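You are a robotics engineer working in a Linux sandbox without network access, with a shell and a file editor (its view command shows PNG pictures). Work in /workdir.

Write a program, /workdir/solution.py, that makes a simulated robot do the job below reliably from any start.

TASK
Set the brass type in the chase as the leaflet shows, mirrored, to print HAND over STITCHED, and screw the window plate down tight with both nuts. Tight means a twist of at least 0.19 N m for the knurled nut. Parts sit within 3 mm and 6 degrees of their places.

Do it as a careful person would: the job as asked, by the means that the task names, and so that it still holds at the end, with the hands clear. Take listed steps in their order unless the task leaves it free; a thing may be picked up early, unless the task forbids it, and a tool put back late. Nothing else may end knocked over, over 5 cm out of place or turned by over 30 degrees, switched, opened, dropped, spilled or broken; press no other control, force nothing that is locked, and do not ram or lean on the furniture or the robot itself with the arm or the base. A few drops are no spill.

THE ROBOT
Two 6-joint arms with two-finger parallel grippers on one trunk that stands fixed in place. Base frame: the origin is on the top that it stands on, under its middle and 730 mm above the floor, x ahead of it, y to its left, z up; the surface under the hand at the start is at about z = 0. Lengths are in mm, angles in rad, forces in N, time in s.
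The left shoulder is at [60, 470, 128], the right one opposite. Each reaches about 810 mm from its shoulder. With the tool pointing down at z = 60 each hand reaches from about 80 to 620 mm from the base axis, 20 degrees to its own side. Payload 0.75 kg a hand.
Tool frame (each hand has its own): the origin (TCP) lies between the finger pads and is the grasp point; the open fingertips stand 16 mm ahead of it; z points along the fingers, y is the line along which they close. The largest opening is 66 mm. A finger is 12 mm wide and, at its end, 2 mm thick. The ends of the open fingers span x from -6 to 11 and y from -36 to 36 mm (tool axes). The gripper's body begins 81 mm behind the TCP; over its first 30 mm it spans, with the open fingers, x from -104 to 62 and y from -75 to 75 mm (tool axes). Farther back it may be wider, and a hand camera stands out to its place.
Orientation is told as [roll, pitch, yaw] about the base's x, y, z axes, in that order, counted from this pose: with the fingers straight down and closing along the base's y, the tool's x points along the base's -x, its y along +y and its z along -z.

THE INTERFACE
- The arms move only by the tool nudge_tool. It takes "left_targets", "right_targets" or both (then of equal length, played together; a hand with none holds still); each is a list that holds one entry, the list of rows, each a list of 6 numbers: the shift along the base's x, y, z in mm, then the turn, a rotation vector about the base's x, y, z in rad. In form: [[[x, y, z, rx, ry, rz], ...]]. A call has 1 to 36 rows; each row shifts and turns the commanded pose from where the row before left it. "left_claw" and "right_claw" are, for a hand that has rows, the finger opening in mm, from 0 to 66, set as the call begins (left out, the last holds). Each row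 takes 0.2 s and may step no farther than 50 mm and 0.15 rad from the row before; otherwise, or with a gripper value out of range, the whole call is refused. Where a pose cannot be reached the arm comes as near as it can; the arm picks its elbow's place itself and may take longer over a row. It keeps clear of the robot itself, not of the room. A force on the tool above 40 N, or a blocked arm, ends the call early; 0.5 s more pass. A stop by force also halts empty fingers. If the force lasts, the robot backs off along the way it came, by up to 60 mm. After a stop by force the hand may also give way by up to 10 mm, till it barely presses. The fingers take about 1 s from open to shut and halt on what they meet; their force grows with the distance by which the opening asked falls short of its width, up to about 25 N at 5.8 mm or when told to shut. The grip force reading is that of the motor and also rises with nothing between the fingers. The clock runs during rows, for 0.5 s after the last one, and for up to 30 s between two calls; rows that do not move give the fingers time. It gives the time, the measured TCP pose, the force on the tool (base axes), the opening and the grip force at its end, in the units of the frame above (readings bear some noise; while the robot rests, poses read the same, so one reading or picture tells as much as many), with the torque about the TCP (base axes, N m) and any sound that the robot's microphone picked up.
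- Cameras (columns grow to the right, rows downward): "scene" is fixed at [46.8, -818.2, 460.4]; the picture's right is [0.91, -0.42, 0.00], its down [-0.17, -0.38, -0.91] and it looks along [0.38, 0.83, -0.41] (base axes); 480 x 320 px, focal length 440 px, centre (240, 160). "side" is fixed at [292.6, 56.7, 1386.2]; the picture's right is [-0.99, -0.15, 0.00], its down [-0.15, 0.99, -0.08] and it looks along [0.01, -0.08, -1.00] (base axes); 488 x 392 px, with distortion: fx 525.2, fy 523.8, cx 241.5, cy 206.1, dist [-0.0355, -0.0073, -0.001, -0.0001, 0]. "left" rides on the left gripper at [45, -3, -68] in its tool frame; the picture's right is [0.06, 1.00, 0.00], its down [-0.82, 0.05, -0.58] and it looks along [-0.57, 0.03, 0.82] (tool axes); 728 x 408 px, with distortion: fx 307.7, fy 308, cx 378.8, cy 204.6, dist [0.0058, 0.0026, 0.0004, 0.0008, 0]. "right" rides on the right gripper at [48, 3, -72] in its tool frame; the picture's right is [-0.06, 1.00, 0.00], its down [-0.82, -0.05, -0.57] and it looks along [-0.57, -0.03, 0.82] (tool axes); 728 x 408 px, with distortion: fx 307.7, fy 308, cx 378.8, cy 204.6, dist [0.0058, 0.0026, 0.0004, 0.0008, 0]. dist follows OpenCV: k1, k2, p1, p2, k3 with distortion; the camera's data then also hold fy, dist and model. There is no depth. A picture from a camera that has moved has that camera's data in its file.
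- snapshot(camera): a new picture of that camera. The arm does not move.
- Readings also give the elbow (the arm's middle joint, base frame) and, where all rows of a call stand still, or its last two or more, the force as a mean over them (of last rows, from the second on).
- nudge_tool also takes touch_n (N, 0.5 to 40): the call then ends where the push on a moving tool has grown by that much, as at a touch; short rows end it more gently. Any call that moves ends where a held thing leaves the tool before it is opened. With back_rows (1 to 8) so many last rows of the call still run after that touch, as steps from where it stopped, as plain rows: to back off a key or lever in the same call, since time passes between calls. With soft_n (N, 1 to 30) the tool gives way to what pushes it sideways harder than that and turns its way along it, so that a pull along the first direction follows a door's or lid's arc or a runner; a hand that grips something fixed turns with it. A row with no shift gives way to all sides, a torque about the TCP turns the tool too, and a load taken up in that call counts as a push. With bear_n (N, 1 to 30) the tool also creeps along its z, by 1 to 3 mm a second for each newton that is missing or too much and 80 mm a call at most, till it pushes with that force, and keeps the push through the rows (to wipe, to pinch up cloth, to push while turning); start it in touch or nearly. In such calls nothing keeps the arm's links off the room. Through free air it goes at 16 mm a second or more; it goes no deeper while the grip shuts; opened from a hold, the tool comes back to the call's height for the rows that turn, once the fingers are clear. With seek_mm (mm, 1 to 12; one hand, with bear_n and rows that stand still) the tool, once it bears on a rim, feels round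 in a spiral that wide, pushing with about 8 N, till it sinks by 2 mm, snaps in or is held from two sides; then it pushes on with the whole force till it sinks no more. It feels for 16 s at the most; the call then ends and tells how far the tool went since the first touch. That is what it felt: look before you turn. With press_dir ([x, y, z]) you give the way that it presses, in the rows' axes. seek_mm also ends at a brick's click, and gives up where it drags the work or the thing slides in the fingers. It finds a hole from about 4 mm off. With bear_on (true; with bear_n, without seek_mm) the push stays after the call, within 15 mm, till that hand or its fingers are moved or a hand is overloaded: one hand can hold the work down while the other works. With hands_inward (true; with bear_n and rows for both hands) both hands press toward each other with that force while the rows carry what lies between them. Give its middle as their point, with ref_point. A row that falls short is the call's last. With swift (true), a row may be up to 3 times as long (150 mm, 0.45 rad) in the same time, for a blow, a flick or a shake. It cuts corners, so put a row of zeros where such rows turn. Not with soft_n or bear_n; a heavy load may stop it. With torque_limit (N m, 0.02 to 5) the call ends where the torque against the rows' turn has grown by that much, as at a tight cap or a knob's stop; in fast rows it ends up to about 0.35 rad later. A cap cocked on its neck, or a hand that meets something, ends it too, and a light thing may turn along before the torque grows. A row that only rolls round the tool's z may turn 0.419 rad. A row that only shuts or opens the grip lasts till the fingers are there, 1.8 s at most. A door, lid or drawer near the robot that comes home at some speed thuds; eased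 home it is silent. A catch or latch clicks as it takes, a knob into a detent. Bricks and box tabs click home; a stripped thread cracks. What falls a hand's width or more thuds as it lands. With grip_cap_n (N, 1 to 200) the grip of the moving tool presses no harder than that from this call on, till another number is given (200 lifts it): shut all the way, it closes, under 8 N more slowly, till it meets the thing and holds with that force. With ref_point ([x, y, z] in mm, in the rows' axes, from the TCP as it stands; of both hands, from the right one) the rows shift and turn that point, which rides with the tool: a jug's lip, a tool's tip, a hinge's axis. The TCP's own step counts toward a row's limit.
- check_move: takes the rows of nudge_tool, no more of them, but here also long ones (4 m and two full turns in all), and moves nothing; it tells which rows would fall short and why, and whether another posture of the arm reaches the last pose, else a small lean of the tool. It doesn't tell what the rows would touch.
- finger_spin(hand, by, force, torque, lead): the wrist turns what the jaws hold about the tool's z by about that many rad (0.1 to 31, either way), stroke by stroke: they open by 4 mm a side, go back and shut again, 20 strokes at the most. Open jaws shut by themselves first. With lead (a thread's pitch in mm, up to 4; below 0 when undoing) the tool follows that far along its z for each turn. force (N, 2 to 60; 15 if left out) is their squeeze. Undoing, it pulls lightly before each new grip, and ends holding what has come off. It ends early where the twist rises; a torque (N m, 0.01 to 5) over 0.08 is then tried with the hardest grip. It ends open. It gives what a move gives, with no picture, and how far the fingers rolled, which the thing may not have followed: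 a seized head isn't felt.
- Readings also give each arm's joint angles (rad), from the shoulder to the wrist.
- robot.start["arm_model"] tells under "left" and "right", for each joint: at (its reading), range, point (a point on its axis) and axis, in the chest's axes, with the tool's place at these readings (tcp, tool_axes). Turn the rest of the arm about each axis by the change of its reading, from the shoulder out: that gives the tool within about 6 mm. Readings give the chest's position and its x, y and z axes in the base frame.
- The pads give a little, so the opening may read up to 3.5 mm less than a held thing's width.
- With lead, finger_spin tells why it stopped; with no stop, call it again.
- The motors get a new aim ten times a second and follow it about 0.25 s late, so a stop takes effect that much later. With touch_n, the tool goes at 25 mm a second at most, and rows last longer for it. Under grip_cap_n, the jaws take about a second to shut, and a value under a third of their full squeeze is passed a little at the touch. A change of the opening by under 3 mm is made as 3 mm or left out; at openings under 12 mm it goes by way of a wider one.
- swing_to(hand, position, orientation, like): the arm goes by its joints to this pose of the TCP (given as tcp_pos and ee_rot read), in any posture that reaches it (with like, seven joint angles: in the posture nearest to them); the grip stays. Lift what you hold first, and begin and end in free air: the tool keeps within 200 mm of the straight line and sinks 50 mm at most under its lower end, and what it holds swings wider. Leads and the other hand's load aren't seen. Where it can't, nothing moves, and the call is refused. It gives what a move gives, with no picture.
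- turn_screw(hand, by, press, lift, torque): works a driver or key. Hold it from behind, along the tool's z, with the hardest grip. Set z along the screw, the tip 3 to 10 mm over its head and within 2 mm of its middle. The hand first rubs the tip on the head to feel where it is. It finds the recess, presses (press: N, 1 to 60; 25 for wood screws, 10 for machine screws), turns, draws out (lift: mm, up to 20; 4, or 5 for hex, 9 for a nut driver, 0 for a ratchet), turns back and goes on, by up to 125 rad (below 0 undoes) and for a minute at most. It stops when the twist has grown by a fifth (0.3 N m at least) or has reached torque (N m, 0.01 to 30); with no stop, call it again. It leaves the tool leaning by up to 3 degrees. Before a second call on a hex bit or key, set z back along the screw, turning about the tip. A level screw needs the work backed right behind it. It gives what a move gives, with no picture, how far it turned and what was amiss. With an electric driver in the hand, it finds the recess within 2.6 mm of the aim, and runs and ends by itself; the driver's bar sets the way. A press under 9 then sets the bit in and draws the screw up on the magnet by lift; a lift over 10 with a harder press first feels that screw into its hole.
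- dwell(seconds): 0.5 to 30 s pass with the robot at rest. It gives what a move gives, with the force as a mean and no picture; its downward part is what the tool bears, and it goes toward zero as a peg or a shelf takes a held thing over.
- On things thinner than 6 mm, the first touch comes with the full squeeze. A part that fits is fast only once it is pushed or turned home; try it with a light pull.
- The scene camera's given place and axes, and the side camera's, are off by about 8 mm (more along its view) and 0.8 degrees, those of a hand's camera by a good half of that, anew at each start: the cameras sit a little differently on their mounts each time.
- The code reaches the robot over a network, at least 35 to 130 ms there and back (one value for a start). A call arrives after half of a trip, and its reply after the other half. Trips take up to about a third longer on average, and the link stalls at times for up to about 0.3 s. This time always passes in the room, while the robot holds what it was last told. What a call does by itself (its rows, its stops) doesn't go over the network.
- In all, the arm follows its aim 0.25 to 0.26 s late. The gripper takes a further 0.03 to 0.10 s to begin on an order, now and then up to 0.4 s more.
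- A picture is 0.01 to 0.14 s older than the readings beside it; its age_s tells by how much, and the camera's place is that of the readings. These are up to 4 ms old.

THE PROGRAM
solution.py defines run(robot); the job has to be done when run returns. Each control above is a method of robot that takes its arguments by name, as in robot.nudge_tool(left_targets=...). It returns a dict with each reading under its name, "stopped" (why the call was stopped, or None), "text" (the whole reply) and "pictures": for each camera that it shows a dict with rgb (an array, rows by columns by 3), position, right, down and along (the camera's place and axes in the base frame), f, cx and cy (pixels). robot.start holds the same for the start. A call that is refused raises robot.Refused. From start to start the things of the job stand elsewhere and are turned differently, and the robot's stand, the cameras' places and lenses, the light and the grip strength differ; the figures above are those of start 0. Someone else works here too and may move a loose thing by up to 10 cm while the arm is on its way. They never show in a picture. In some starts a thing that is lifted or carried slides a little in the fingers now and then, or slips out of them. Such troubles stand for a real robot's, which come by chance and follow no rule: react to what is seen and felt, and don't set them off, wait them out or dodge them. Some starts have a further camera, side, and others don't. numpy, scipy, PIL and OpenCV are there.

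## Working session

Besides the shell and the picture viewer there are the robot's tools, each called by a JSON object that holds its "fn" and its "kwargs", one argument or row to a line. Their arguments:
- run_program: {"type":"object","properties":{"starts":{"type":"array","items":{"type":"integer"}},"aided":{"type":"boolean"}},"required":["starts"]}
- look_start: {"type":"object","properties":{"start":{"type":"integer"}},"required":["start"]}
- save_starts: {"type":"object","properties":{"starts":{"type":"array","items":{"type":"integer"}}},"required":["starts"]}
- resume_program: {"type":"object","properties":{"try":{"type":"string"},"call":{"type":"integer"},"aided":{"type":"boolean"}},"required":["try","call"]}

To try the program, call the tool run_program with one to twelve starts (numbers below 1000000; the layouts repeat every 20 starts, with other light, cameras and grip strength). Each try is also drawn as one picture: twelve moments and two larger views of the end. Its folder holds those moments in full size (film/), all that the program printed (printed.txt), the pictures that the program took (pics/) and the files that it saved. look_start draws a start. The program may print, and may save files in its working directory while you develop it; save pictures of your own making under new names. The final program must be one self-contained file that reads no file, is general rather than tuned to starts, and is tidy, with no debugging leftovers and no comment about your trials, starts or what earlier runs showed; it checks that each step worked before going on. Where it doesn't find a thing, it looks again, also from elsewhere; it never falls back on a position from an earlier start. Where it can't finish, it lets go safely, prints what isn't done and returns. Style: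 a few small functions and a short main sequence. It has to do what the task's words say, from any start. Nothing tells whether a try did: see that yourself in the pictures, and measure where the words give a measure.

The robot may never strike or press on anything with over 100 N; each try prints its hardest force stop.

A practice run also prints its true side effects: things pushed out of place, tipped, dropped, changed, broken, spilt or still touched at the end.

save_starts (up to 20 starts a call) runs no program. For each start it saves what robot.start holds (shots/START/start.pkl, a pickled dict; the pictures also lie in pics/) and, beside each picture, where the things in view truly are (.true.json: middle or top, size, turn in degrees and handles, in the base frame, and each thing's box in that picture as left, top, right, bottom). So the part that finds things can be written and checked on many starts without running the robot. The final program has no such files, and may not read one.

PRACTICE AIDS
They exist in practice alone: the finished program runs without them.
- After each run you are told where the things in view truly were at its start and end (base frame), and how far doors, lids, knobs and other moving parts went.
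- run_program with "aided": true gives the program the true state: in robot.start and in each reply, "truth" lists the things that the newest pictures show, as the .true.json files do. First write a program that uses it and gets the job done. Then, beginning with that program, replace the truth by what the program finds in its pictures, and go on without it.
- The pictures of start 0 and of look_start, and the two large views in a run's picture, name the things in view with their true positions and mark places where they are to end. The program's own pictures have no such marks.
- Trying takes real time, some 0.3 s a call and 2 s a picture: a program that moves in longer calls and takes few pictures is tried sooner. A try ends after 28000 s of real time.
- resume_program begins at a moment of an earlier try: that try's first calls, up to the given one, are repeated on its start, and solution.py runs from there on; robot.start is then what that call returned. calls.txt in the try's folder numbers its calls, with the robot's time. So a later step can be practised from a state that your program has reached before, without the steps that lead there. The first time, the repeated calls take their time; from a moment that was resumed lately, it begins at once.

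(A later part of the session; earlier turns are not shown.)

```bash
cd /workdir && cat src/e_find.py src/f_arm.py
```

```text
# ---------------------------------------------------------------- finding things

LOOSE = np.array([10, 10, 10, 0.05, 0.05, 0.15])


def find_mount(view, opening):
    """The camera's true pose in the hand's frame, from the fingers in its picture, and how well they fit."""
    shape = finger_shape(opening)
    local, normals, _ = expected_edges(view, shape, view.hand, [])
    shifts = grid(np.arange(-16, 17.0), np.arange(-12, 13.0), np.arange(-21, 22, 1.5))
    pixels = view.project(apply(view.hand, local + shifts[:, None]))
    light = cv2.GaussianBlur(np.log(view.rgb.mean(2) + 10), (0, 0), 1.5)
    score = np.minimum(sample(light, pixels + 3 * normals) - sample(light, pixels - 3 * normals), 0.5).mean(1)
    guess = view.hand @ shift(*shifts[score.argmax()])
    hand, share, _ = fit(view, shape, guess, [5, 5, 5, 0.003, 0.003, 0.003], spans=(6, 4, 2, 2))
    return inv(hand) @ view.pose, share


def resting_faces():
    """Each way that a block can rest: its name, the outline of the bright face on top, and its pose under that."""
    faces = [(name, rings, shift(z=-FACE)) for name, rings in GLYPHS.items() if rings]
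    faces.append((BLANK, [BODY], shift(z=-body_top(BLANK))))
    for name in (UNREAD, BLANK):
        top = body_top(name)
        half = np.array([[0, 9.8], [5.2, 9.8], [5.2, 6.95], [top, 6.95]]) - (10, 0)
        faces.append((name, [np.vstack([half * (1, -1), half[::-1]])], shift(-10, 0, -7.35) @ turn(Y * PI / 2)))
        droop = turn(X * (PI / 2 + np.arctan(2.9 / (top - 5.2))))
        faces.append((name, [box(-7.35, 7.35, -top / 2, top / 2)], droop @ shift(0, -7.5, -top / 2)))
    return faces + [(UNREAD, [FOOT], turn(X * PI))]


def face_templates():
    """Small pictures, a pixel to the millimetre, of each face at each turn, and the area in which each counts."""
    poses, pictures, areas = [], [], []
    for name, rings, pose in resting_faces():
        for angle in np.arange(36) * PI / 18:
            corners = [((ring @ rot(Z * angle)[:2, :2].T + 15) * 4 * 16 + 24).round().astype(np.int32) for ring in rings]
            face = cv2.fillPoly(np.zeros((124, 124), np.uint8), corners, 255, cv2.LINE_8, 4)
            area = cv2.dilate(face, cv2.getStructuringElement(cv2.MORPH_ELLIPSE, (23, 23)))
            poses.append((name, turn(Z * angle) @ pose))
            pictures.append(cv2.resize(cv2.GaussianBlur(face, (0, 0), 1.5), (31, 31), interpolation=cv2.INTER_AREA))
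            areas.append(cv2.resize(area, (31, 31), interpolation=cv2.INTER_AREA) > 127)
    pictures, areas = (np.reshape(a, (len(poses), -1)).astype(np.float32) for a in (pictures, areas))
    pictures -= (pictures * areas).sum(1, keepdims=True) / areas.sum(1, keepdims=True)
    return poses, unit(pictures * areas), areas


FACE_POSES, FACE_PICTURES, FACE_AREAS = face_templates()


def brass_spots(view):
    """The picture's brightness in brass, and the middles of the bright patches."""
    red, blue = view.rgb[..., 0], view.rgb[..., 2]
    brass = np.maximum(red - blue, 0) * red / 150
    peaks = cv2.dilate(brass, np.ones((17, 17), np.uint8))
    bright = (brass > 0.55 * peaks) & (peaks > 25) & (blue < 0.85 * red) & (view.hidden == 0)
    _, _, stats, middles = cv2.connectedComponentsWithStats(bright.astype(np.uint8))
    ground = view.on_level(middles, 30)
    distance = norm(ground - view.eye)
    slant = (ground - view.eye) @ view.pose[:3, 2] / distance
    area = stats[:, 4] * distance ** 3 * slant ** 3 / view.focal.prod() / (view.eye[2] - 30)
    keep = (area > 15) & (area < 750) & (distance < 1.7 * (view.eye[2] - 30))
    return brass, middles[keep][np.argsort(-area[keep])]


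def block_guesses(view, brass, spot):
    """Names and poses of the blocks whose top face looks most like the patch, best first."""
    offsets, guesses = grid(np.arange(-3, 4.0), np.arange(-3, 4.0))[:, ::-1], []
    for level in (17, 30, 43):
        middle = view.on_level(spot, level)
        patch = sample(brass, view.project(middle + grid(np.arange(-18, 19), np.arange(-18, 19), [0])[:, [1, 0, 2]]))
        windows = np.lib.stride_tricks.sliding_window_view(np.sqrt(patch + 5).reshape(37, 37), (31, 31)).reshape(49, -1)
        spread = windows ** 2 @ FACE_AREAS.T - (windows @ FACE_AREAS.T) ** 2 / FACE_AREAS.sum(1)
        match = windows @ FACE_PICTURES.T / np.sqrt(np.maximum(spread, 1))
        for k in np.argsort(-match.max(0))[:24]:
            name, pose = FACE_POSES[k]
            guesses.append((match[:, k].max(), name, shift(*middle + np.r_[offsets[match[:, k].argmax()], 0]) @ pose))
    guesses.sort(key=lambda guess: -guess[0])
    chosen = []
    for match, name, pose in guesses:
        if match > max(0.6, guesses[0][0] - 0.15) and not any(name == n and alike(name, pose, p) for _, n, p in chosen):
            chosen.append((match, name, pose))
    return chosen[:5]


def alike(name, a, b):
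    """Whether a block is turned about the same way in both poses."""
    along_row = a[:3, 0] @ b[:3, 0]
    return a[:3, 2] @ b[:3, 2] > 0.8 and (abs(along_row) if name in HALF_WAY_ROUND else along_row) > 0.8


def find_blocks(view, wanted):
    """The blocks in the picture, as far as wanted says so of their places."""
    brass, spots = brass_spots(view)
    found = []
    for spot in spots:
        known = cast(view.eye, view.rays([spot]), [(SHAPES[thing.name], thing.pose) for thing in found])[1][0]
        if known == GROUND and wanted(view.on_level(spot, 30)):
            results = []
            for match, name, guess in block_guesses(view, brass, spot):
                pose, share, count = fit(view, SHAPES[name], guess, LOOSE)
                if share > 0.55 and count > 40:
                    results.append(Thing(name, pose, (share + match) / 2, view))
            found += sorted(results, key=lambda thing: -thing.quality)[:1]
    return found


def dark_spots(view):
    """The picture's brightness as it sets a nut off from the mat, where it is grey, and the small black patches."""
    scale, spots = view.focal[0] / (view.eye[2] - 10), []
    light = cv2.GaussianBlur(-view.rgb @ CHANNELS[DARK].astype(np.float32), (0, 0), 1)
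    around = cv2.morphologyEx(light, cv2.MORPH_CLOSE, np.ones((int(45 * scale),) * 2, np.uint8))
    red, green, blue = cv2.split(cv2.GaussianBlur(view.rgb, (0, 0), 1))
    grey = (red < 1.2 * blue + 4) & ((green < 1.15 * red + 3) | (light < 0.33 * around))
    grey = np.float32(grey & (around > 20) & (view.hidden == 0))
    for level in (0.68, 0.45, 0.3):
        black = grey * (light < level * around)
        density = cv2.GaussianBlur(black, (0, 0), 7 * scale)
        peaks = (density > 0.22) & (density == cv2.dilate(density, np.ones((int(25 * scale),) * 2, np.uint8)))
        spots += [spot for spot in cv2.connectedComponentsWithStats(peaks.astype(np.uint8))[3][1:]
                  if view.shows(spot + circle(11 * scale)).all() and sample(black, spot + circle(24 * scale)).mean() < 0.35
                  and all(norm(spot - other) > 1.5 * scale for other in spots)]
    return light, grey, np.reshape(spots, (-1, 2))


def find_nuts(view, wanted):
    """The nuts in the picture, flat, leaning or on edge: grey within their outline, and darker all round than beyond."""
    light, grey, spots = dark_spots(view)
    results, found, even = [], [], copy.copy(view)
    even.rgb = 70 * np.log1p(view.rgb / 15)  # shadows weigh less
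    for middle in filter(wanted, view.on_level(spots, 15)):
        for yaw, tilt in [(0, 0), *grid(np.arange(6) * PI / 3, [0.8]), *grid(np.arange(6) * PI / 6, [PI / 2])]:
            guess = upright(*middle, yaw) @ turn(Y * tilt)
            pose, share, _ = fit(even, SHAPES[NUT], guess, [10, 10, 10, .2, .2, .2], spans=(5, 3, 2))
            if share > 0.5 and -40 < pose[2, 3] < 70:
                nut = Thing(NUT, pose @ turn(X * PI * (pose[2, 2] < 0)), 0, view)
                ring = outline(view.silhouette(nut), 0, 1.0)
                ring, step = ring[:, :2], ring[:, 3:5] @ [[0, 2], [-2, 0]] * view.focal[0] / norm(middle - view.eye)
                inside, outside = sample(light, ring + step), sample(light, ring - step)
                contrast = ((outside > 1.25 * inside) & view.shows(ring)).mean()
                dark = np.percentile(inside, 30) < min(0.6 * np.median(outside), 36)
                if dark and sample(grey, ring + 1.5 * step).mean() > 0.75:
                    results.append(nut._replace(quality=(share + 2 * contrast) / 3 + 0.03 * stands(nut)))
    for nut in sorted(results, key=lambda nut: -nut.quality):
        if nut.quality > 0.8 and all(apart(nut, other) > 20 for other in found):
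            found.append(nut)
    return found


def find_flat(views, shape):
    """The chase or the plate, by its outline against the mat: its pose and how well it fits."""
    spots = grid(np.arange(-140, 141, 2), np.arange(-140, 141, 2), [-5000])
    solid = np.float32(cast(Z * 5000, unit(spots), [(shape, np.eye(4))])[1] != GROUND).reshape(141, 141)
    rim = cv2.dilate(solid, np.ones((11, 11), np.uint8)) - solid
    pattern = rim / rim.sum() - solid / solid.sum()
    turned = {angle: cv2.warpAffine(pattern, cv2.getRotationMatrix2D((70, 70), np.degrees(angle), 1), (141, 141))
              for angle in np.arange(45) * PI / 45}
    table, guesses = grid(np.arange(-40, 700, 2), np.arange(-500, 500, 2), [30]).reshape(370, 500, 3), []
    for view in views:
        mat = view.mat(table).astype(np.float32)
        for angle, pattern in turned.items():
            _, score, _, (column, row) = cv2.minMaxLoc(cv2.matchTemplate(mat, pattern, cv2.TM_CCORR))
            guesses.append((score, view, upright(*table[row + 70, column + 70], angle)))
    guesses.sort(key=lambda guess: -guess[0])
    results = [locate(view, shape, guess @ turn(Z * half), 12) for _, view, guess in guesses[:4] for half in (0, PI)]
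    return max(results, key=lambda result: result[1] * result[2])[:2]


def locate(view, shape, guess, reach, others=()):
    """Fit a long, level shape that lies within reach of the guess."""
    spread, step = [reach] * 3 + [.01 + reach / 500] * 3, min(3, reach / 4)
    if reach <= 2:
        return fit(view, shape, guess, spread, others, (3, 2, 2))
    guesses = search(view, shape, guess, (reach, reach, min(reach, 12)), step, np.r_[-1, 0, 1] * step / 70, others)
    results = [fit(view, shape, guess, spread, others, (6, 4, 3)) for guess in guesses[:1 + 3 * (reach > 12)]]
    return fit(view, shape, max(results, key=lambda result: result[1] * result[2])[0], spread, others, (3, 2, 2))


# ---------------------------------------------------------------- the arms

TRAVEL = 110  # the height at which the hands move about
FULL = 200  # the cap that leaves the grip its full force


class Arm:
    """One arm. Its poses are the hand's: level when the fingers point down, x away from the camera, z up."""

    USED = [0, 1, 3, 4, 5, 6]

    def __init__(self, robot, hand):
        self.robot, self.hand, self.side = robot, hand, 1 if hand == "left" else -1
        model = robot.start["arm_model"][hand]
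        chest = frame(np.transpose(robot.start["chest axes"]), robot.start["chest position"])
        self.at, self.ranges = np.array(model["at"])[self.USED], np.array(model["range"])[self.USED]
        self.points = apply(chest, model["point"])[self.USED]
        self.axes = unit(np.array(model["axis"])[self.USED] @ chest[:3, :3].T)
        self.home = chest @ frame(rot(rotvec(np.transpose(model["tool_axes"]))), model["tcp"]) @ turn(Y * PI)
        self.read(robot.start)
        self.mount = self.given_mount = inv(self.pose) @ camera_pose(robot.start["pictures"][hand])
        self.aim, self.plan, self.way, self.held = self.pose, self.joints, np.zeros(6), None

    def read(self, reply):
        self.reply, self.opening = reply, reply[self.hand + "_opening"]
        axes = Rotation.from_euler("xyz", reply[self.hand + "_ee_rot"]).as_matrix()
        self.pose = frame(axes, reply[self.hand + "_tcp_pos"])
        self.joints = self.solve(self.pose, np.array(reply[self.hand + "_joint angles"])[self.USED])

    def forward(self, joints):
        """The hand's pose at these joint angles, and its Jacobian."""
        pose, axes, points = np.eye(4), [], []
        for axis, point, angle in zip(self.axes, self.points, joints - self.at):
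            axes.append(pose[:3, :3] @ axis)
            points.append(apply(pose, point))
            spin = rot(axis * angle)
            pose = pose @ frame(spin, point - spin @ point)
        pose = pose @ self.home
        return pose, np.c_[np.cross(axes, pose[:3, 3] - points), axes].T

    def solve(self, pose, near=None):
        """Joint angles for the pose: close to those given, or else with the elbow up and the wrist unwound."""
        if near is None:
            out = pose[:2, 3] + 200 * pose[:2, 2] - self.points[0, :2]
            bearing, first = (np.arctan2(v[1], v[0]) for v in (out, self.home[:2, 3] - self.points[0, :2]))
            near = np.array([self.at[0] + (bearing - first) * self.axes[0, 2], 0.3, 1.2, 0, 1.6, 0])
            reached, jacobian = self.forward(near)
            near[5] = wrap(heading(pose) - heading(reached)) * np.sign(jacobian[5, 5])
        joints, weights = np.array(near, float), np.array([1, 1, 1, 200, 200, 200])
        for _ in range(30):
            reached, jacobian = self.forward(joints)
            error, jacobian = between(reached, pose) * weights, jacobian * weights[:, None]
            if norm(error) < 0.002:
                break
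            step = np.linalg.solve(jacobian.T @ jacobian + 4 * np.eye(6), jacobian.T @ error)
            joints += step * min(1, 0.4 / abs(step).max())
        return joints

    def winding(self, pose=None):
        """The last joint's angle, now or at a pose, counted anticlockwise about the hand's z."""
        return (self.joints if pose is None else self.solve(pose))[5] * np.sign(self.axes[5] @ self.home[:3, 2])

    def strain(self, poses):
        """How awkward each pose is for the arm: 0 if it is easy, without end if it is near a joint's limit."""
        upper, fore, hand = norm(np.diff([*self.points[[1, 2, 4]], self.home[:3, 3]], axis=0))
        wrist = poses[..., :3, 3] + hand * poses[..., :3, 2] - self.points[1]
        bend = np.arccos(np.clip((norm(wrist) ** 2 - upper ** 2 - fore ** 2) / (2 * upper * fore), -1, 1))
        slope = (np.arcsin(unit(wrist)[..., 2]) - bend / 2)[..., None]
        forearm = np.einsum("...i,...ij", unit(wrist * (1, 1, 0)) * np.cos(slope) + Z * np.sin(slope), poses[..., :3, :3])
        roll, pitch = abs(np.arctan2(forearm[..., 1], forearm[..., 0])), np.arccos(-forearm[..., 2])
        easy = (bend > 0.3) & (bend < 2.7) & (slope[..., 0] + bend > 0.27) & (pitch < 2.1) & (roll < 2.8)
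        return np.where(easy, 0.6 * np.maximum(0.75 - bend, 0) + np.maximum(bend - 2.3, 0) + 0.02 * roll ** 2, np.inf)

    def reaches(self, *goals):
        """Whether the hand gets to the last of these poses without meeting the robot itself."""
        if min(norm(goals[-1][:2, 3] - post) for post in (self.points[1, :2], 0)) > 260:
            return True
        poses = [self.aim, *[self.forward(joints)[0] for joints in self.route(self.joints, goals[0], 45)][3::4], *goals]
        rows = [between(a, b).tolist() for a, b in zip(poses, poses[1:])]
        short = self.robot.check_move(**{self.hand + "_targets": [rows]})["text"].split("(")[0]
        return str(len(rows)) not in short.replace(",", " ").split()

    def lag(self, joints, way):
        """How far friction and weight leave each joint behind its aim when it moves that way."""
        reach = abs(self.forward(joints)[1][2, 1])
        return np.where(way > 0, [4, 0, 3, 3, 4, 4], [-3, -0.095 * reach, -17, -3, -5, -4]) / 1000

    def route(self, joints, goal, pace):
        """Joint angles along a straight line to the goal, the wrist turning the way that it has room for."""
        start, end = self.forward(joints)[0], self.solve(goal)
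        count = int(max(norm(goal[:3, 3] - start[:3, 3]) / pace, abs(end - joints)[3:].max() / 0.14)) + 1
        for share in np.arange(1, count + 1) / count:
            blend = joints + share * (end - joints)
            place = start[:3, 3] + share * (goal[:3, 3] - start[:3, 3])
            yield self.solve(frame(self.forward(blend)[0][:3, :3], place), blend)

    def push(self, *goals, pace=10, opening=None):
        """Go on from the last goal, whether or not something has held the hand back."""
        lag, aims = self.solve(self.aim, self.plan) - self.plan, []
        for goal in goals:
            for joints in list(self.route(self.plan, goal, pace)):
                step = joints - self.plan
                way = np.where(abs(step) > 0.001, np.sign(step), self.way)
                fresh = (way != self.way) | (abs(step) > 0.02)
                lag = np.where(fresh, self.lag(joints, way), lag)
                if not aims and (fresh & (abs(step) < 0.02))[1:3].any():
                    aims.append(self.forward(self.plan + lag)[0])
                aims.append(self.forward(joints + lag)[0])
                self.plan, self.way = joints, way
        self.send(aims, opening)

    def go(self, *goals, pace=45, opening=None):
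        """Move through free air from where the hand is."""
        if norm(between(self.aim, self.pose)[3:]) > 0.35:
            self.swing(self.rest(self.joints), self.joints)
        self.plan = self.joints
        self.push(*goals, pace=pace, opening=opening)

    def travel(self, goal, opening=None):
        """Go over the top of everything, and make the aim known again if the arm has fallen short."""
        high = [shift(z=TRAVEL - pose[2, 3]) @ pose for pose in (self.pose, goal) if pose[2, 3] < TRAVEL - 15]
        self.go(*(high if norm(goal[:2, 3] - self.pose[:2, 3]) > 20 else []), goal, goal, opening=opening)
        if norm(between(self.pose, goal) * [1, 1, 1, 200, 200, 200]) > 20:
            self.swing(goal)

    def settle(self, goal, within=1.0, tries=4):
        for _ in range(tries):
            if norm(between(self.pose, goal) * [1, 1, 0.6, 40, 40, 70]) < within:
                break
            self.go(goal)

    def rest(self, joints, lowering=0.5):
        """The aim that leaves the joints at these angles, with no urge to creep."""
        return self.forward(joints + lowering * self.lag(joints, 1) + (1 - lowering) * self.lag(joints, -1))[0]

    def relax(self, goal=None, lowering=0.5):
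        """Aim at where the hand is, or at a goal close by, so that it presses on nothing."""
        self.plan, self.way = self.joints if goal is None else self.solve(goal, self.joints), np.zeros(6)
        self.send([self.rest(self.plan, lowering)])

    def send(self, aims, opening=None, **options):
        rows = []
        for aim in aims:
            step = between(self.aim, aim)
            count = int(max(norm(step[:3]) / 49, norm(step[3:]) / 0.148)) + 1
            rows += [(step / count).tolist()] * count
            self.aim = aim
        claw = {} if opening is None else {self.hand + "_claw": opening}
        for first in range(0, len(rows), 36):
            self.read(self.robot.nudge_tool(**{self.hand + "_targets": [rows[first:first + 36]]}, **claw, **options))
            if self.reply["stopped"]:
                self.aim = self.pose
                raise Trouble(self.reply["stopped"])

    def grip(self, opening, **options):
        self.send([self.aim] * 2, opening, **options)

    def roll(self, angle, pace=0.41, **options):
        """Turn the last joint alone; why it was stopped, if it was."""
        count = int(abs(angle) / pace) + 1
        rows = [[0, 0, 0, *(self.aim[:3, 2] * angle / count).tolist()]] * count
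        self.read(self.robot.nudge_tool(**{self.hand + "_targets": [rows]}, **options))
        self.aim, stopped = self.aim @ turn(Z * angle), self.reply["stopped"]
        if stopped:
            self.aim = self.pose
            self.swing(self.rest(self.joints), self.joints)
        return stopped or ""

    def swing(self, goal, near=None):
        """Go by the joints, which also makes the aim known again."""
        angles, joints = Rotation.from_matrix(goal[:3, :3]).as_euler("xyz").tolist(), self.solve(goal, near)
        like = np.insert(joints, 2, 0).tolist()
        self.read(self.robot.swing_to(hand=self.hand, position=goal[:3, 3].tolist(), orientation=angles, like=like))
        self.plan, self.way, self.aim = joints, np.zeros(6), goal

    def view(self, picture):
        return View(picture, camera_pose(picture) @ inv(self.given_mount), self.mount)

    def look(self):
        return self.view(self.robot.snapshot(camera=self.hand)["pictures"][self.hand]).hide_fingers(self.opening)

    def park(self):
        self.swing(upright(230, 380 * self.side, 250, 0))

    def calibrate(self):
        """Find where the camera truly sits, from the start's picture and from the parking place."""
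        first = find_mount(self.view(self.robot.start["pictures"][self.hand]), self.opening)
        self.park()
        second = find_mount(self.view(self.robot.snapshot(camera=self.hand)["pictures"][self.hand]), self.opening)
        self.mount = max(first, second, key=lambda result: result[1])[0]
```

```bash
cd /workdir && cat src/g_bench.py src/h_plan.py
```

```text
# ---------------------------------------------------------------- the bench

MAT = 15.0
SPOTS = grid(np.arange(120, 521, 20), np.arange(-400, 401, 20), [MAT])
DISC = np.array([point for point in grid(np.arange(-36, 37, 9), np.arange(-36, 37, 9), [0]) if norm(point) < 38])


class Bench:
    """The two arms, and what is known of the things before them."""

    def __init__(self, robot):
        self.arms = [Arm(robot, hand) for hand in HANDS]
        self.arm, self.chase, self.count, self.surveys = None, None, 0, 0
        self.things, self.failed, self.on_stud = [], [], False
        self.free, self.green = np.zeros(len(SPOTS), bool), np.zeros(len(SPOTS), bool)

    def use(self, arm):
        if self.arm not in (None, arm):
            self.arm.travel(shift(z=max(0, 160 - self.arm.pose[2, 3])) @ self.arm.pose)
            self.arm.park()
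        self.arm = arm

    def viewpoints(self):
        """Arms and poses from which the whole table shows; they differ from one survey to the next."""
        back, aside, height = [(0, 0, 220), (40, 40, 170), (15, -25, 190)][self.surveys % 3]
        self.surveys += 1
        rows = [(130, 0.3), (170 + back, 0), (255 + back, 0), (340 + back, 0), (400, -0.15)]
        return [(arm, shift(x, arm.side * y, height) @ turn(Y * pitch)) for arm in self.arms
                for y, order in ((320 + aside, 1), (135 + aside, -1)) for x, pitch in rows[::order]]

    def pictures(self, viewpoints):
        for arm, pose in viewpoints:
            self.use(arm)
            arm.travel(pose, None if arm.held else 66)
            yield arm.look()

    def survey(self):
        """Look at everything afresh."""
        views = list(self.pictures(self.viewpoints()))
        chase, share = find_flat(views, CHASES[self.count])
        if share < 0.55:
            raise Trouble("the chase was not found")
        self.chase, self.things = chase, []
        for view in views:
            self.note_room(view)
        for view in views:
            self.note_things(view)
        if self.count <= len(TYPE):
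            plate, share = find_flat(views, SHAPES[PLATE])
            self.things += [Thing(PLATE, plate, share)] * bool(share > 0.5)

    def note_room(self, view):
        """Note where the mat is, and where it is bare."""
        seen = view.mat(SPOTS[:, None] + DISC)
        near = norm(SPOTS - view.eye) < 2 * (view.eye[2] - MAT)
        covered, bare = (seen < 0).sum(1) > 1, (seen > 0).mean(1) > 0.8
        self.free = np.where(near & (covered | bare), ~covered, self.free)
        self.green |= near & (view.mat(SPOTS) > 0) & ((seen > 0).mean(1) > 0.3)

    def behind_mat(self, point):
        """Whether the point lies beyond the mat's far edge, where the leaflet stands."""
        edge = SPOTS[self.green & (abs(SPOTS[:, 1] - np.clip(point[1], -150, 150)) < 50), 0]
        return point[0] > edge.max(initial=0) + 45 + 0.2 * max(0, abs(point[1]) - 150)

    def note_things(self, view, around=None):
        """Add the loose things in the picture to those known. Around the given point they replace the old ones."""
        chase, margin = self.chase, 45
        if view.shows(view.project(apply(chase, grid([-100, -50, 0, 50, 100], [-30, 30], [0])))).any():
            pose, share, count = locate(view, CHASES[self.count], chase, 33)
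            if share > 0.55 and count > 100:
                chase, margin = pose, 0

        def loose(point):
            mounted = [seat[:3, 3] for name, seat in zip(PARTS[:self.count], SEATS) if name != PLATE]
            return not self.behind_mat(point) and all(norm((apply(inv(chase), point) - place)[:2]) > 10 + margin
                                                      for place in mounted)

        def wanted(point):
            return loose(point) and (around is None or norm(point[:2] - around[:2]) < 120)

        blocks = find_blocks(view, wanted) if self.count < len(TYPE) else []
        seen = [thing for thing in blocks + find_nuts(view, wanted) if loose(middle_of(thing))]
        unmatched = [thing for thing in self.things if thing.name != PLATE]
        for thing in sorted(seen, key=lambda new: min([apart(new, old) for old in unmatched], default=0)):
            old = min(unmatched, key=lambda old: apart(thing, old), default=None)
            if old is not None and apart(thing, old) < 45:
                unmatched = [other for other in unmatched if other is not old]
                if around is None and worth(old) > worth(thing):
                    continue
                self.forget(old)
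            self.things.append(thing)
        if around is not None:
            self.forget(*[old for old in unmatched if self.in_plain_sight(old, view)
                          and norm(middle_of(old)[:2] - around[:2]) < 100])
            self.chase = chase if norm(chase[:2, 3] - self.chase[:2, 3]) > 20 else self.chase
        return seen

    @staticmethod
    def in_plain_sight(thing, view):
        return view.shows(view.project(middle_of(thing) + DISC * 0.7)).all()

    def forget(self, *things):
        self.things = [thing for thing in self.things if not any(thing is other for other in things)]

    def views_near(self, point):
        """Pictures from all viewpoints, beginning with those nearest to the point."""
        return self.pictures(sorted(self.viewpoints(), key=lambda viewpoint: (
            viewpoint[0].side * point[1] < 0, norm(viewpoint[1][:2, 3] - point[:2]))))

    def find_chase(self):
        holder = self.arm
        for view in self.views_near(self.chase[:3, 3]):
            pose, share = find_flat([view], CHASES[self.count])
            if share > 0.6 and view.shows(view.project(apply(pose, grid([-110, 0, 110], [-30, 30], [0])))).mean() > 0.6:
                self.chase = pose
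                break
        self.use(holder)

    def search_for(self, names, near):
        """Look around, beginning where the thing was last known, till one with any of these names shows."""
        if PLATE in names:
            return self.survey()
        for view in self.views_near(near):
            self.note_room(view)
            self.note_things(view)
            if any(thing.name in names and thing.quality > 0.77 for thing in self.things):
                return

    def under(self, thing):
        """The chase as a body in a picture, if the thing is at the seat that comes next."""
        near = norm(thing.pose[:2, 3] - (self.chase @ SEATS[self.count])[:2, 3]) < 12
        return [(CHASES[self.count], self.chase)] * int(near)

    def obstacles(self, thing):
        """Boxes that the hand keeps clear of when it goes for the thing: the pose and half the size of each."""
        boxes = [(np.eye(4), (45, 45, 20)), (np.eye(4), (22, 22, 600)), (self.chase @ shift(z=-8), (118, 38, 8))]
        boxes += [(shift(*arm.points[1, :2]), size) for arm in self.arms for size in ((85, 85, 20), (55, 55, 160))]
        boxes += [(self.chase @ seat @ shift(z=12), (7.5, 7, 12)) for seat in SEATS[:min(self.count, len(TYPE))]]
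        boxes += [(self.chase @ shift(x, 0, 6), (3, 3, 7)) for x in (-STUD, STUD)]
        for other in self.things:
            if other.name == PLATE != thing.name or norm(middle_of(other)[:2] - middle_of(thing)[:2]) > 10:
                size = {NUT: (13, 13, 4.5), PLATE: (113, 29, 2)}.get(other.name, (7.2, 9, 12))
                boxes.append((frame(other.pose[:3, :3], middle_of(other)), size))
        return boxes


def apart(a, b):
    """How unlikely it is that two sightings are of the same thing."""
    return norm(middle_of(a)[:2] - middle_of(b)[:2]) + 29 * (a.name != b.name)


def worth(thing):
    """How far a sighting is to be trusted."""
    return thing.quality - (norm(middle_of(thing) - thing.view.eye) / 2000 if thing.view else 0.3)


# ---------------------------------------------------------------- choosing a grip

# hold: the hand's pose in the thing's frame; lean: about the closing axis when it lets go; None if that rights it.
Grip = namedtuple("Grip", "cost arm thing hold opening lean direct")
LEANS = np.radians([0, 10, -10, 20, -20, 32, -32])
PAD = shift(3.5, 0, 11)
HOVER, DETOUR = 65, 3.0
HOUSING = np.array([[x, y, z] for z, reach in ((81, 104), (104, 125), (170, 125)) for x, y in [
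    (reach, 0), (reach - 8, 30), (reach - 8, -30), (50, 65), (50, -65), (0, 75), (0, -75), (-45, 55), (-45, -55),
    (-62, 0)]] + [[-58, 20, 58], [-58, -20, 58]])


def finger_points(opening, heights=(0, 7, 14, 24)):
    return np.array([[x, side * (opening / 2 + y), h - 16] for h in heights for side in (-1, 1)
                     for x in (-8.9 - 0.18 * h, -3.8, 1.3 + 0.37 * h) for y in (0, 2 + 0.45 * h)])


def crowding(hands, opening, boxes, floor):
    """How close the open hand comes to the boxes at each pose: 0 with room to spare, high if it would touch."""
    local = np.vstack([finger_points(opening), HOUSING])
    margin = np.where(local[:, 2] > 40, 7, 0)
    points = local @ hands[:, :3, :3].transpose(0, 2, 1) + hands[:, None, :3, 3]
    gaps = np.where(margin, points[..., 2] - floor - MAT, 99)
    for pose, size in boxes:
        near = norm(hands[:, :2, 3] - pose[:2, 3]) < 220 + size[0]
        gaps[near] = np.minimum(gaps[near], norm(np.maximum(abs(apply(inv(pose), points[near])) - size, 0)))
    return np.interp((gaps - margin).min(1), [-7, 0, 2.5, 8], [12, 6, 0.6, 0])


def effort(arm, hands):
    return np.maximum(arm.strain(hands), arm.strain(hands @ shift(z=HOVER)))


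def twins(thing):
    """The thing in each pose in which it looks the same."""
    if thing.name != NUT:
        turns = [turn(Z * half) for half in (0, PI)[:1 + (thing.name in HALF_WAY_ROUND)]]
    elif stands(thing):
        turns = [turn(Z * angle) for angle in np.arange(6) * PI / 6]
    else:
        level = turn(Z * np.arctan2(thing.pose[2, 1], thing.pose[2, 0]))
        turns = [level, level @ turn(Y * PI)]
    return [thing._replace(pose=thing.pose @ step) for step in turns]


def holds(thing):
    """The ways in which the fingers can take the thing: hold, width and lean."""
    pose, floor, round_ = thing.pose, corners(thing)[:, 2].min(), thing.name == NUT
    widths = {NUT: (None, 26, 9), PLATE: (None, 57.6, None)}.get(thing.name, (14.5, 14, 23))
    for axis, width in enumerate(widths):
        if width is None or abs(pose[2, axis]) > 0.45:
            continue
        for closing in (pose[:3, axis], -pose[:3, axis]):
            up = pose[:3, 2] if stands(thing) else unit(Z - closing * closing[2])
            for lean in LEANS:
                axes = np.c_[np.cross(closing, up), closing, up] @ rot(Y * lean)
                if round_ or thing.name == PLATE:
                    pad = apply(pose, Z * (2.5 - 0.7 * round_)) - 2 * axes[:, 0] * round_ if stands(thing) else pose[:3, 3]
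                elif stands(thing):
                    aside = -2.8 - 8 * max(0, axes[:, 2] @ pose[:3, 0]) if axis == 1 else 0
                    pad = apply(pose, (aside, 0, body_top(thing.name) - 4.6))
                else:
                    pad = apply(pose, Z * (12.5 if axis < 2 else 11))
                hand = frame(axes, pad) @ PAD
                clear = floor + 2 - 0.7 * round_ - apply(hand, finger_points(width, [0]))[:, 2].min()
                yield inv(pose) @ shift(z=max(0, clear) * (thing.name != PLATE)) @ hand, width, lean


def fit_to_set(name, hold, slack=0):
    """Whether a thing so held can go straight to its place, without the fingers meeting the type."""
    limit = {NUT: 0.12, PLATE: 0.45}.get(name, 0.65)
    if abs(hold[1, 1]) < 0.95 or hold[2, 2] < np.cos(limit):
        return False
    if name in (NUT, PLATE):
        return abs(hold[0, 3]) < (5 if name == NUT else 25)
    fingers = apply(hold, finger_points(0, np.arange(0, 20, 1.5)))
    beside = fingers[fingers[:, 2] < body_top(name) + 0.5]
    return len(beside) > 36 and beside[:, 0].max() < 6.5 + slack and beside[:, 2].min() > 5.5


def righting(hold):
    """The lean that brings a thing so held nearest to upright, and the tilt that is then left."""
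    tilt = np.arctan2(hold[2, 0], hold[2, 2])
    lean = np.clip(-tilt, -0.66, 0.58)
    return lean, tilt + lean


def grips(bench, thing, seat):
    """All grips on the thing, with what each costs apart from reaching it."""
    for twin in twins(thing):
        for hold, width, lean in holds(twin):
            left = righting(hold)[1]
            rights = abs(hold[2, 1]) < 0.3 and -0.01 < left < (0.55 if twin.pose[2, 2] > -0.7 else 2.0)
            for arm in bench.arms:
                at_seat = effort(arm, bench.chase @ seat @ hold) if fit_to_set(thing.name, hold) else np.inf
                direct = at_seat < np.inf if stands(thing) else rights
                onward = DETOUR if not direct else at_seat + 0.2 * (hold[0, 0] < 0) if stands(thing) else 2 * left
                cost = onward + abs(lean) + 0.05 * (arm is not bench.arm)
                yield Grip(cost, arm, twin, hold, min(width + 14, 66), None if rights else lean, direct)


def beside_mat(grip):
    """Whether the thing lies on the table so near the mat that a finger would come down on the mat."""
    view, level = grip.thing.view, corners(grip.thing)[:, 2].min() + MAT
    if view is None or grip.thing.name == PLATE:
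        return False
    ring = view.mat(np.c_[circle(24) + middle_of(grip.thing)[:2], np.full(20, level)])
    fingers = apply(grip.thing.pose @ grip.hold, finger_points(grip.opening + 2, [0, 6, 12]))
    low = fingers[fingers[:, 2] < level]
    return (ring > 0).sum() < 0.55 * (ring != 0).sum() and (view.mat(low * (1, 1, 0) + Z * level) > 0).any()


def resting_place(bench, grip, seat):
    """The best place on the mat for a thing held by this grip: cost, the hand's pose there and the thing at rest."""
    lean, left = righting(grip.hold) if grip.lean is None else (grip.lean, 0)
    held = grip.thing._replace(pose=turn(Y * lean) @ inv(grip.hold), view=None)
    hand = shift(*-middle_of(held)[:2], -corners(held)[:, 2].min()) @ turn(Y * lean)
    rested = held._replace(pose=turn(-Y * wrap(left, PI / 2)) @ held.pose)
    rested = rested._replace(pose=shift(*-middle_of(rested)[:2], -corners(rested)[:, 2].min()) @ rested.pose)
    places = np.array([upright(*spot, yaw) for spot in SPOTS[bench.free] for yaw in np.arange(12) * PI / 6]).reshape(-1, 4, 4)
    cost = effort(grip.arm, places @ hand) + norm(places[:, :3, 3] - (bench.chase @ seat)[:3, 3]) / 1000
    best = np.argsort(cost)[:min(500, np.isfinite(cost).sum())]
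    if not len(best):
        return np.inf, None, None
    places, cost, boxes = places[best], cost[best], bench.obstacles(grip.thing)
    onward = np.full(len(places), DETOUR)
    for then in grips(bench, rested, seat):
        if then.direct:
            hands = places @ then.thing.pose @ then.hold
            price = then.cost + effort(then.arm, hands)
            better = price < onward
            price[better] += crowding(hands[better], then.opening, boxes, MAT)
            onward = np.minimum(onward, price)
    cost += onward + crowding(places @ hand, grip.opening, boxes, MAT)
    return cost.min(), places[cost.argmin()] @ hand, rested._replace(pose=places[cost.argmin()] @ rested.pose)


def reachable(grip):
    hand = grip.thing.pose @ grip.hold
    return grip.arm.reaches(hand @ shift(z=HOVER), hand @ shift(z=-4))


def choose_grip(bench, thing, seat):
    """The best grip on the thing: one that takes it to its seat or rights it, or else leads to such a one."""
    boxes, floor, options = bench.obstacles(thing), corners(thing)[:, 2].min(), []
    for grip in grips(bench, thing, seat):
        hand = grip.thing.pose @ grip.hold
        cost = grip.cost + effort(grip.arm, hand)
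        if cost < np.inf:
            cost += sum(norm(between(hand, tried) * [1, 1, 1, 100, 100, 100]) < 30 for tried in bench.failed)
            for narrow in (0, 5)[:2 - (thing.name == PLATE)]:
                grip = grip._replace(opening=grip.opening - narrow)
                room = crowding(hand[None], grip.opening, boxes, floor)[0] + 5 * beside_mat(grip)
                options.append(grip._replace(cost=cost + room + narrow / 25))
    options.sort(key=lambda grip: grip.cost)
    best = np.inf, None
    for count, grip in enumerate(filter(reachable, options)):
        if grip.cost + 0.5 * (not grip.direct) >= best[0] or count == 24:
            break
        onward = 0 if grip.direct else min(resting_place(bench, grip, seat)[0], 99)
        best = min(best, (grip.cost + onward, grip), key=lambda pair: pair[0])
    return best[1]
```

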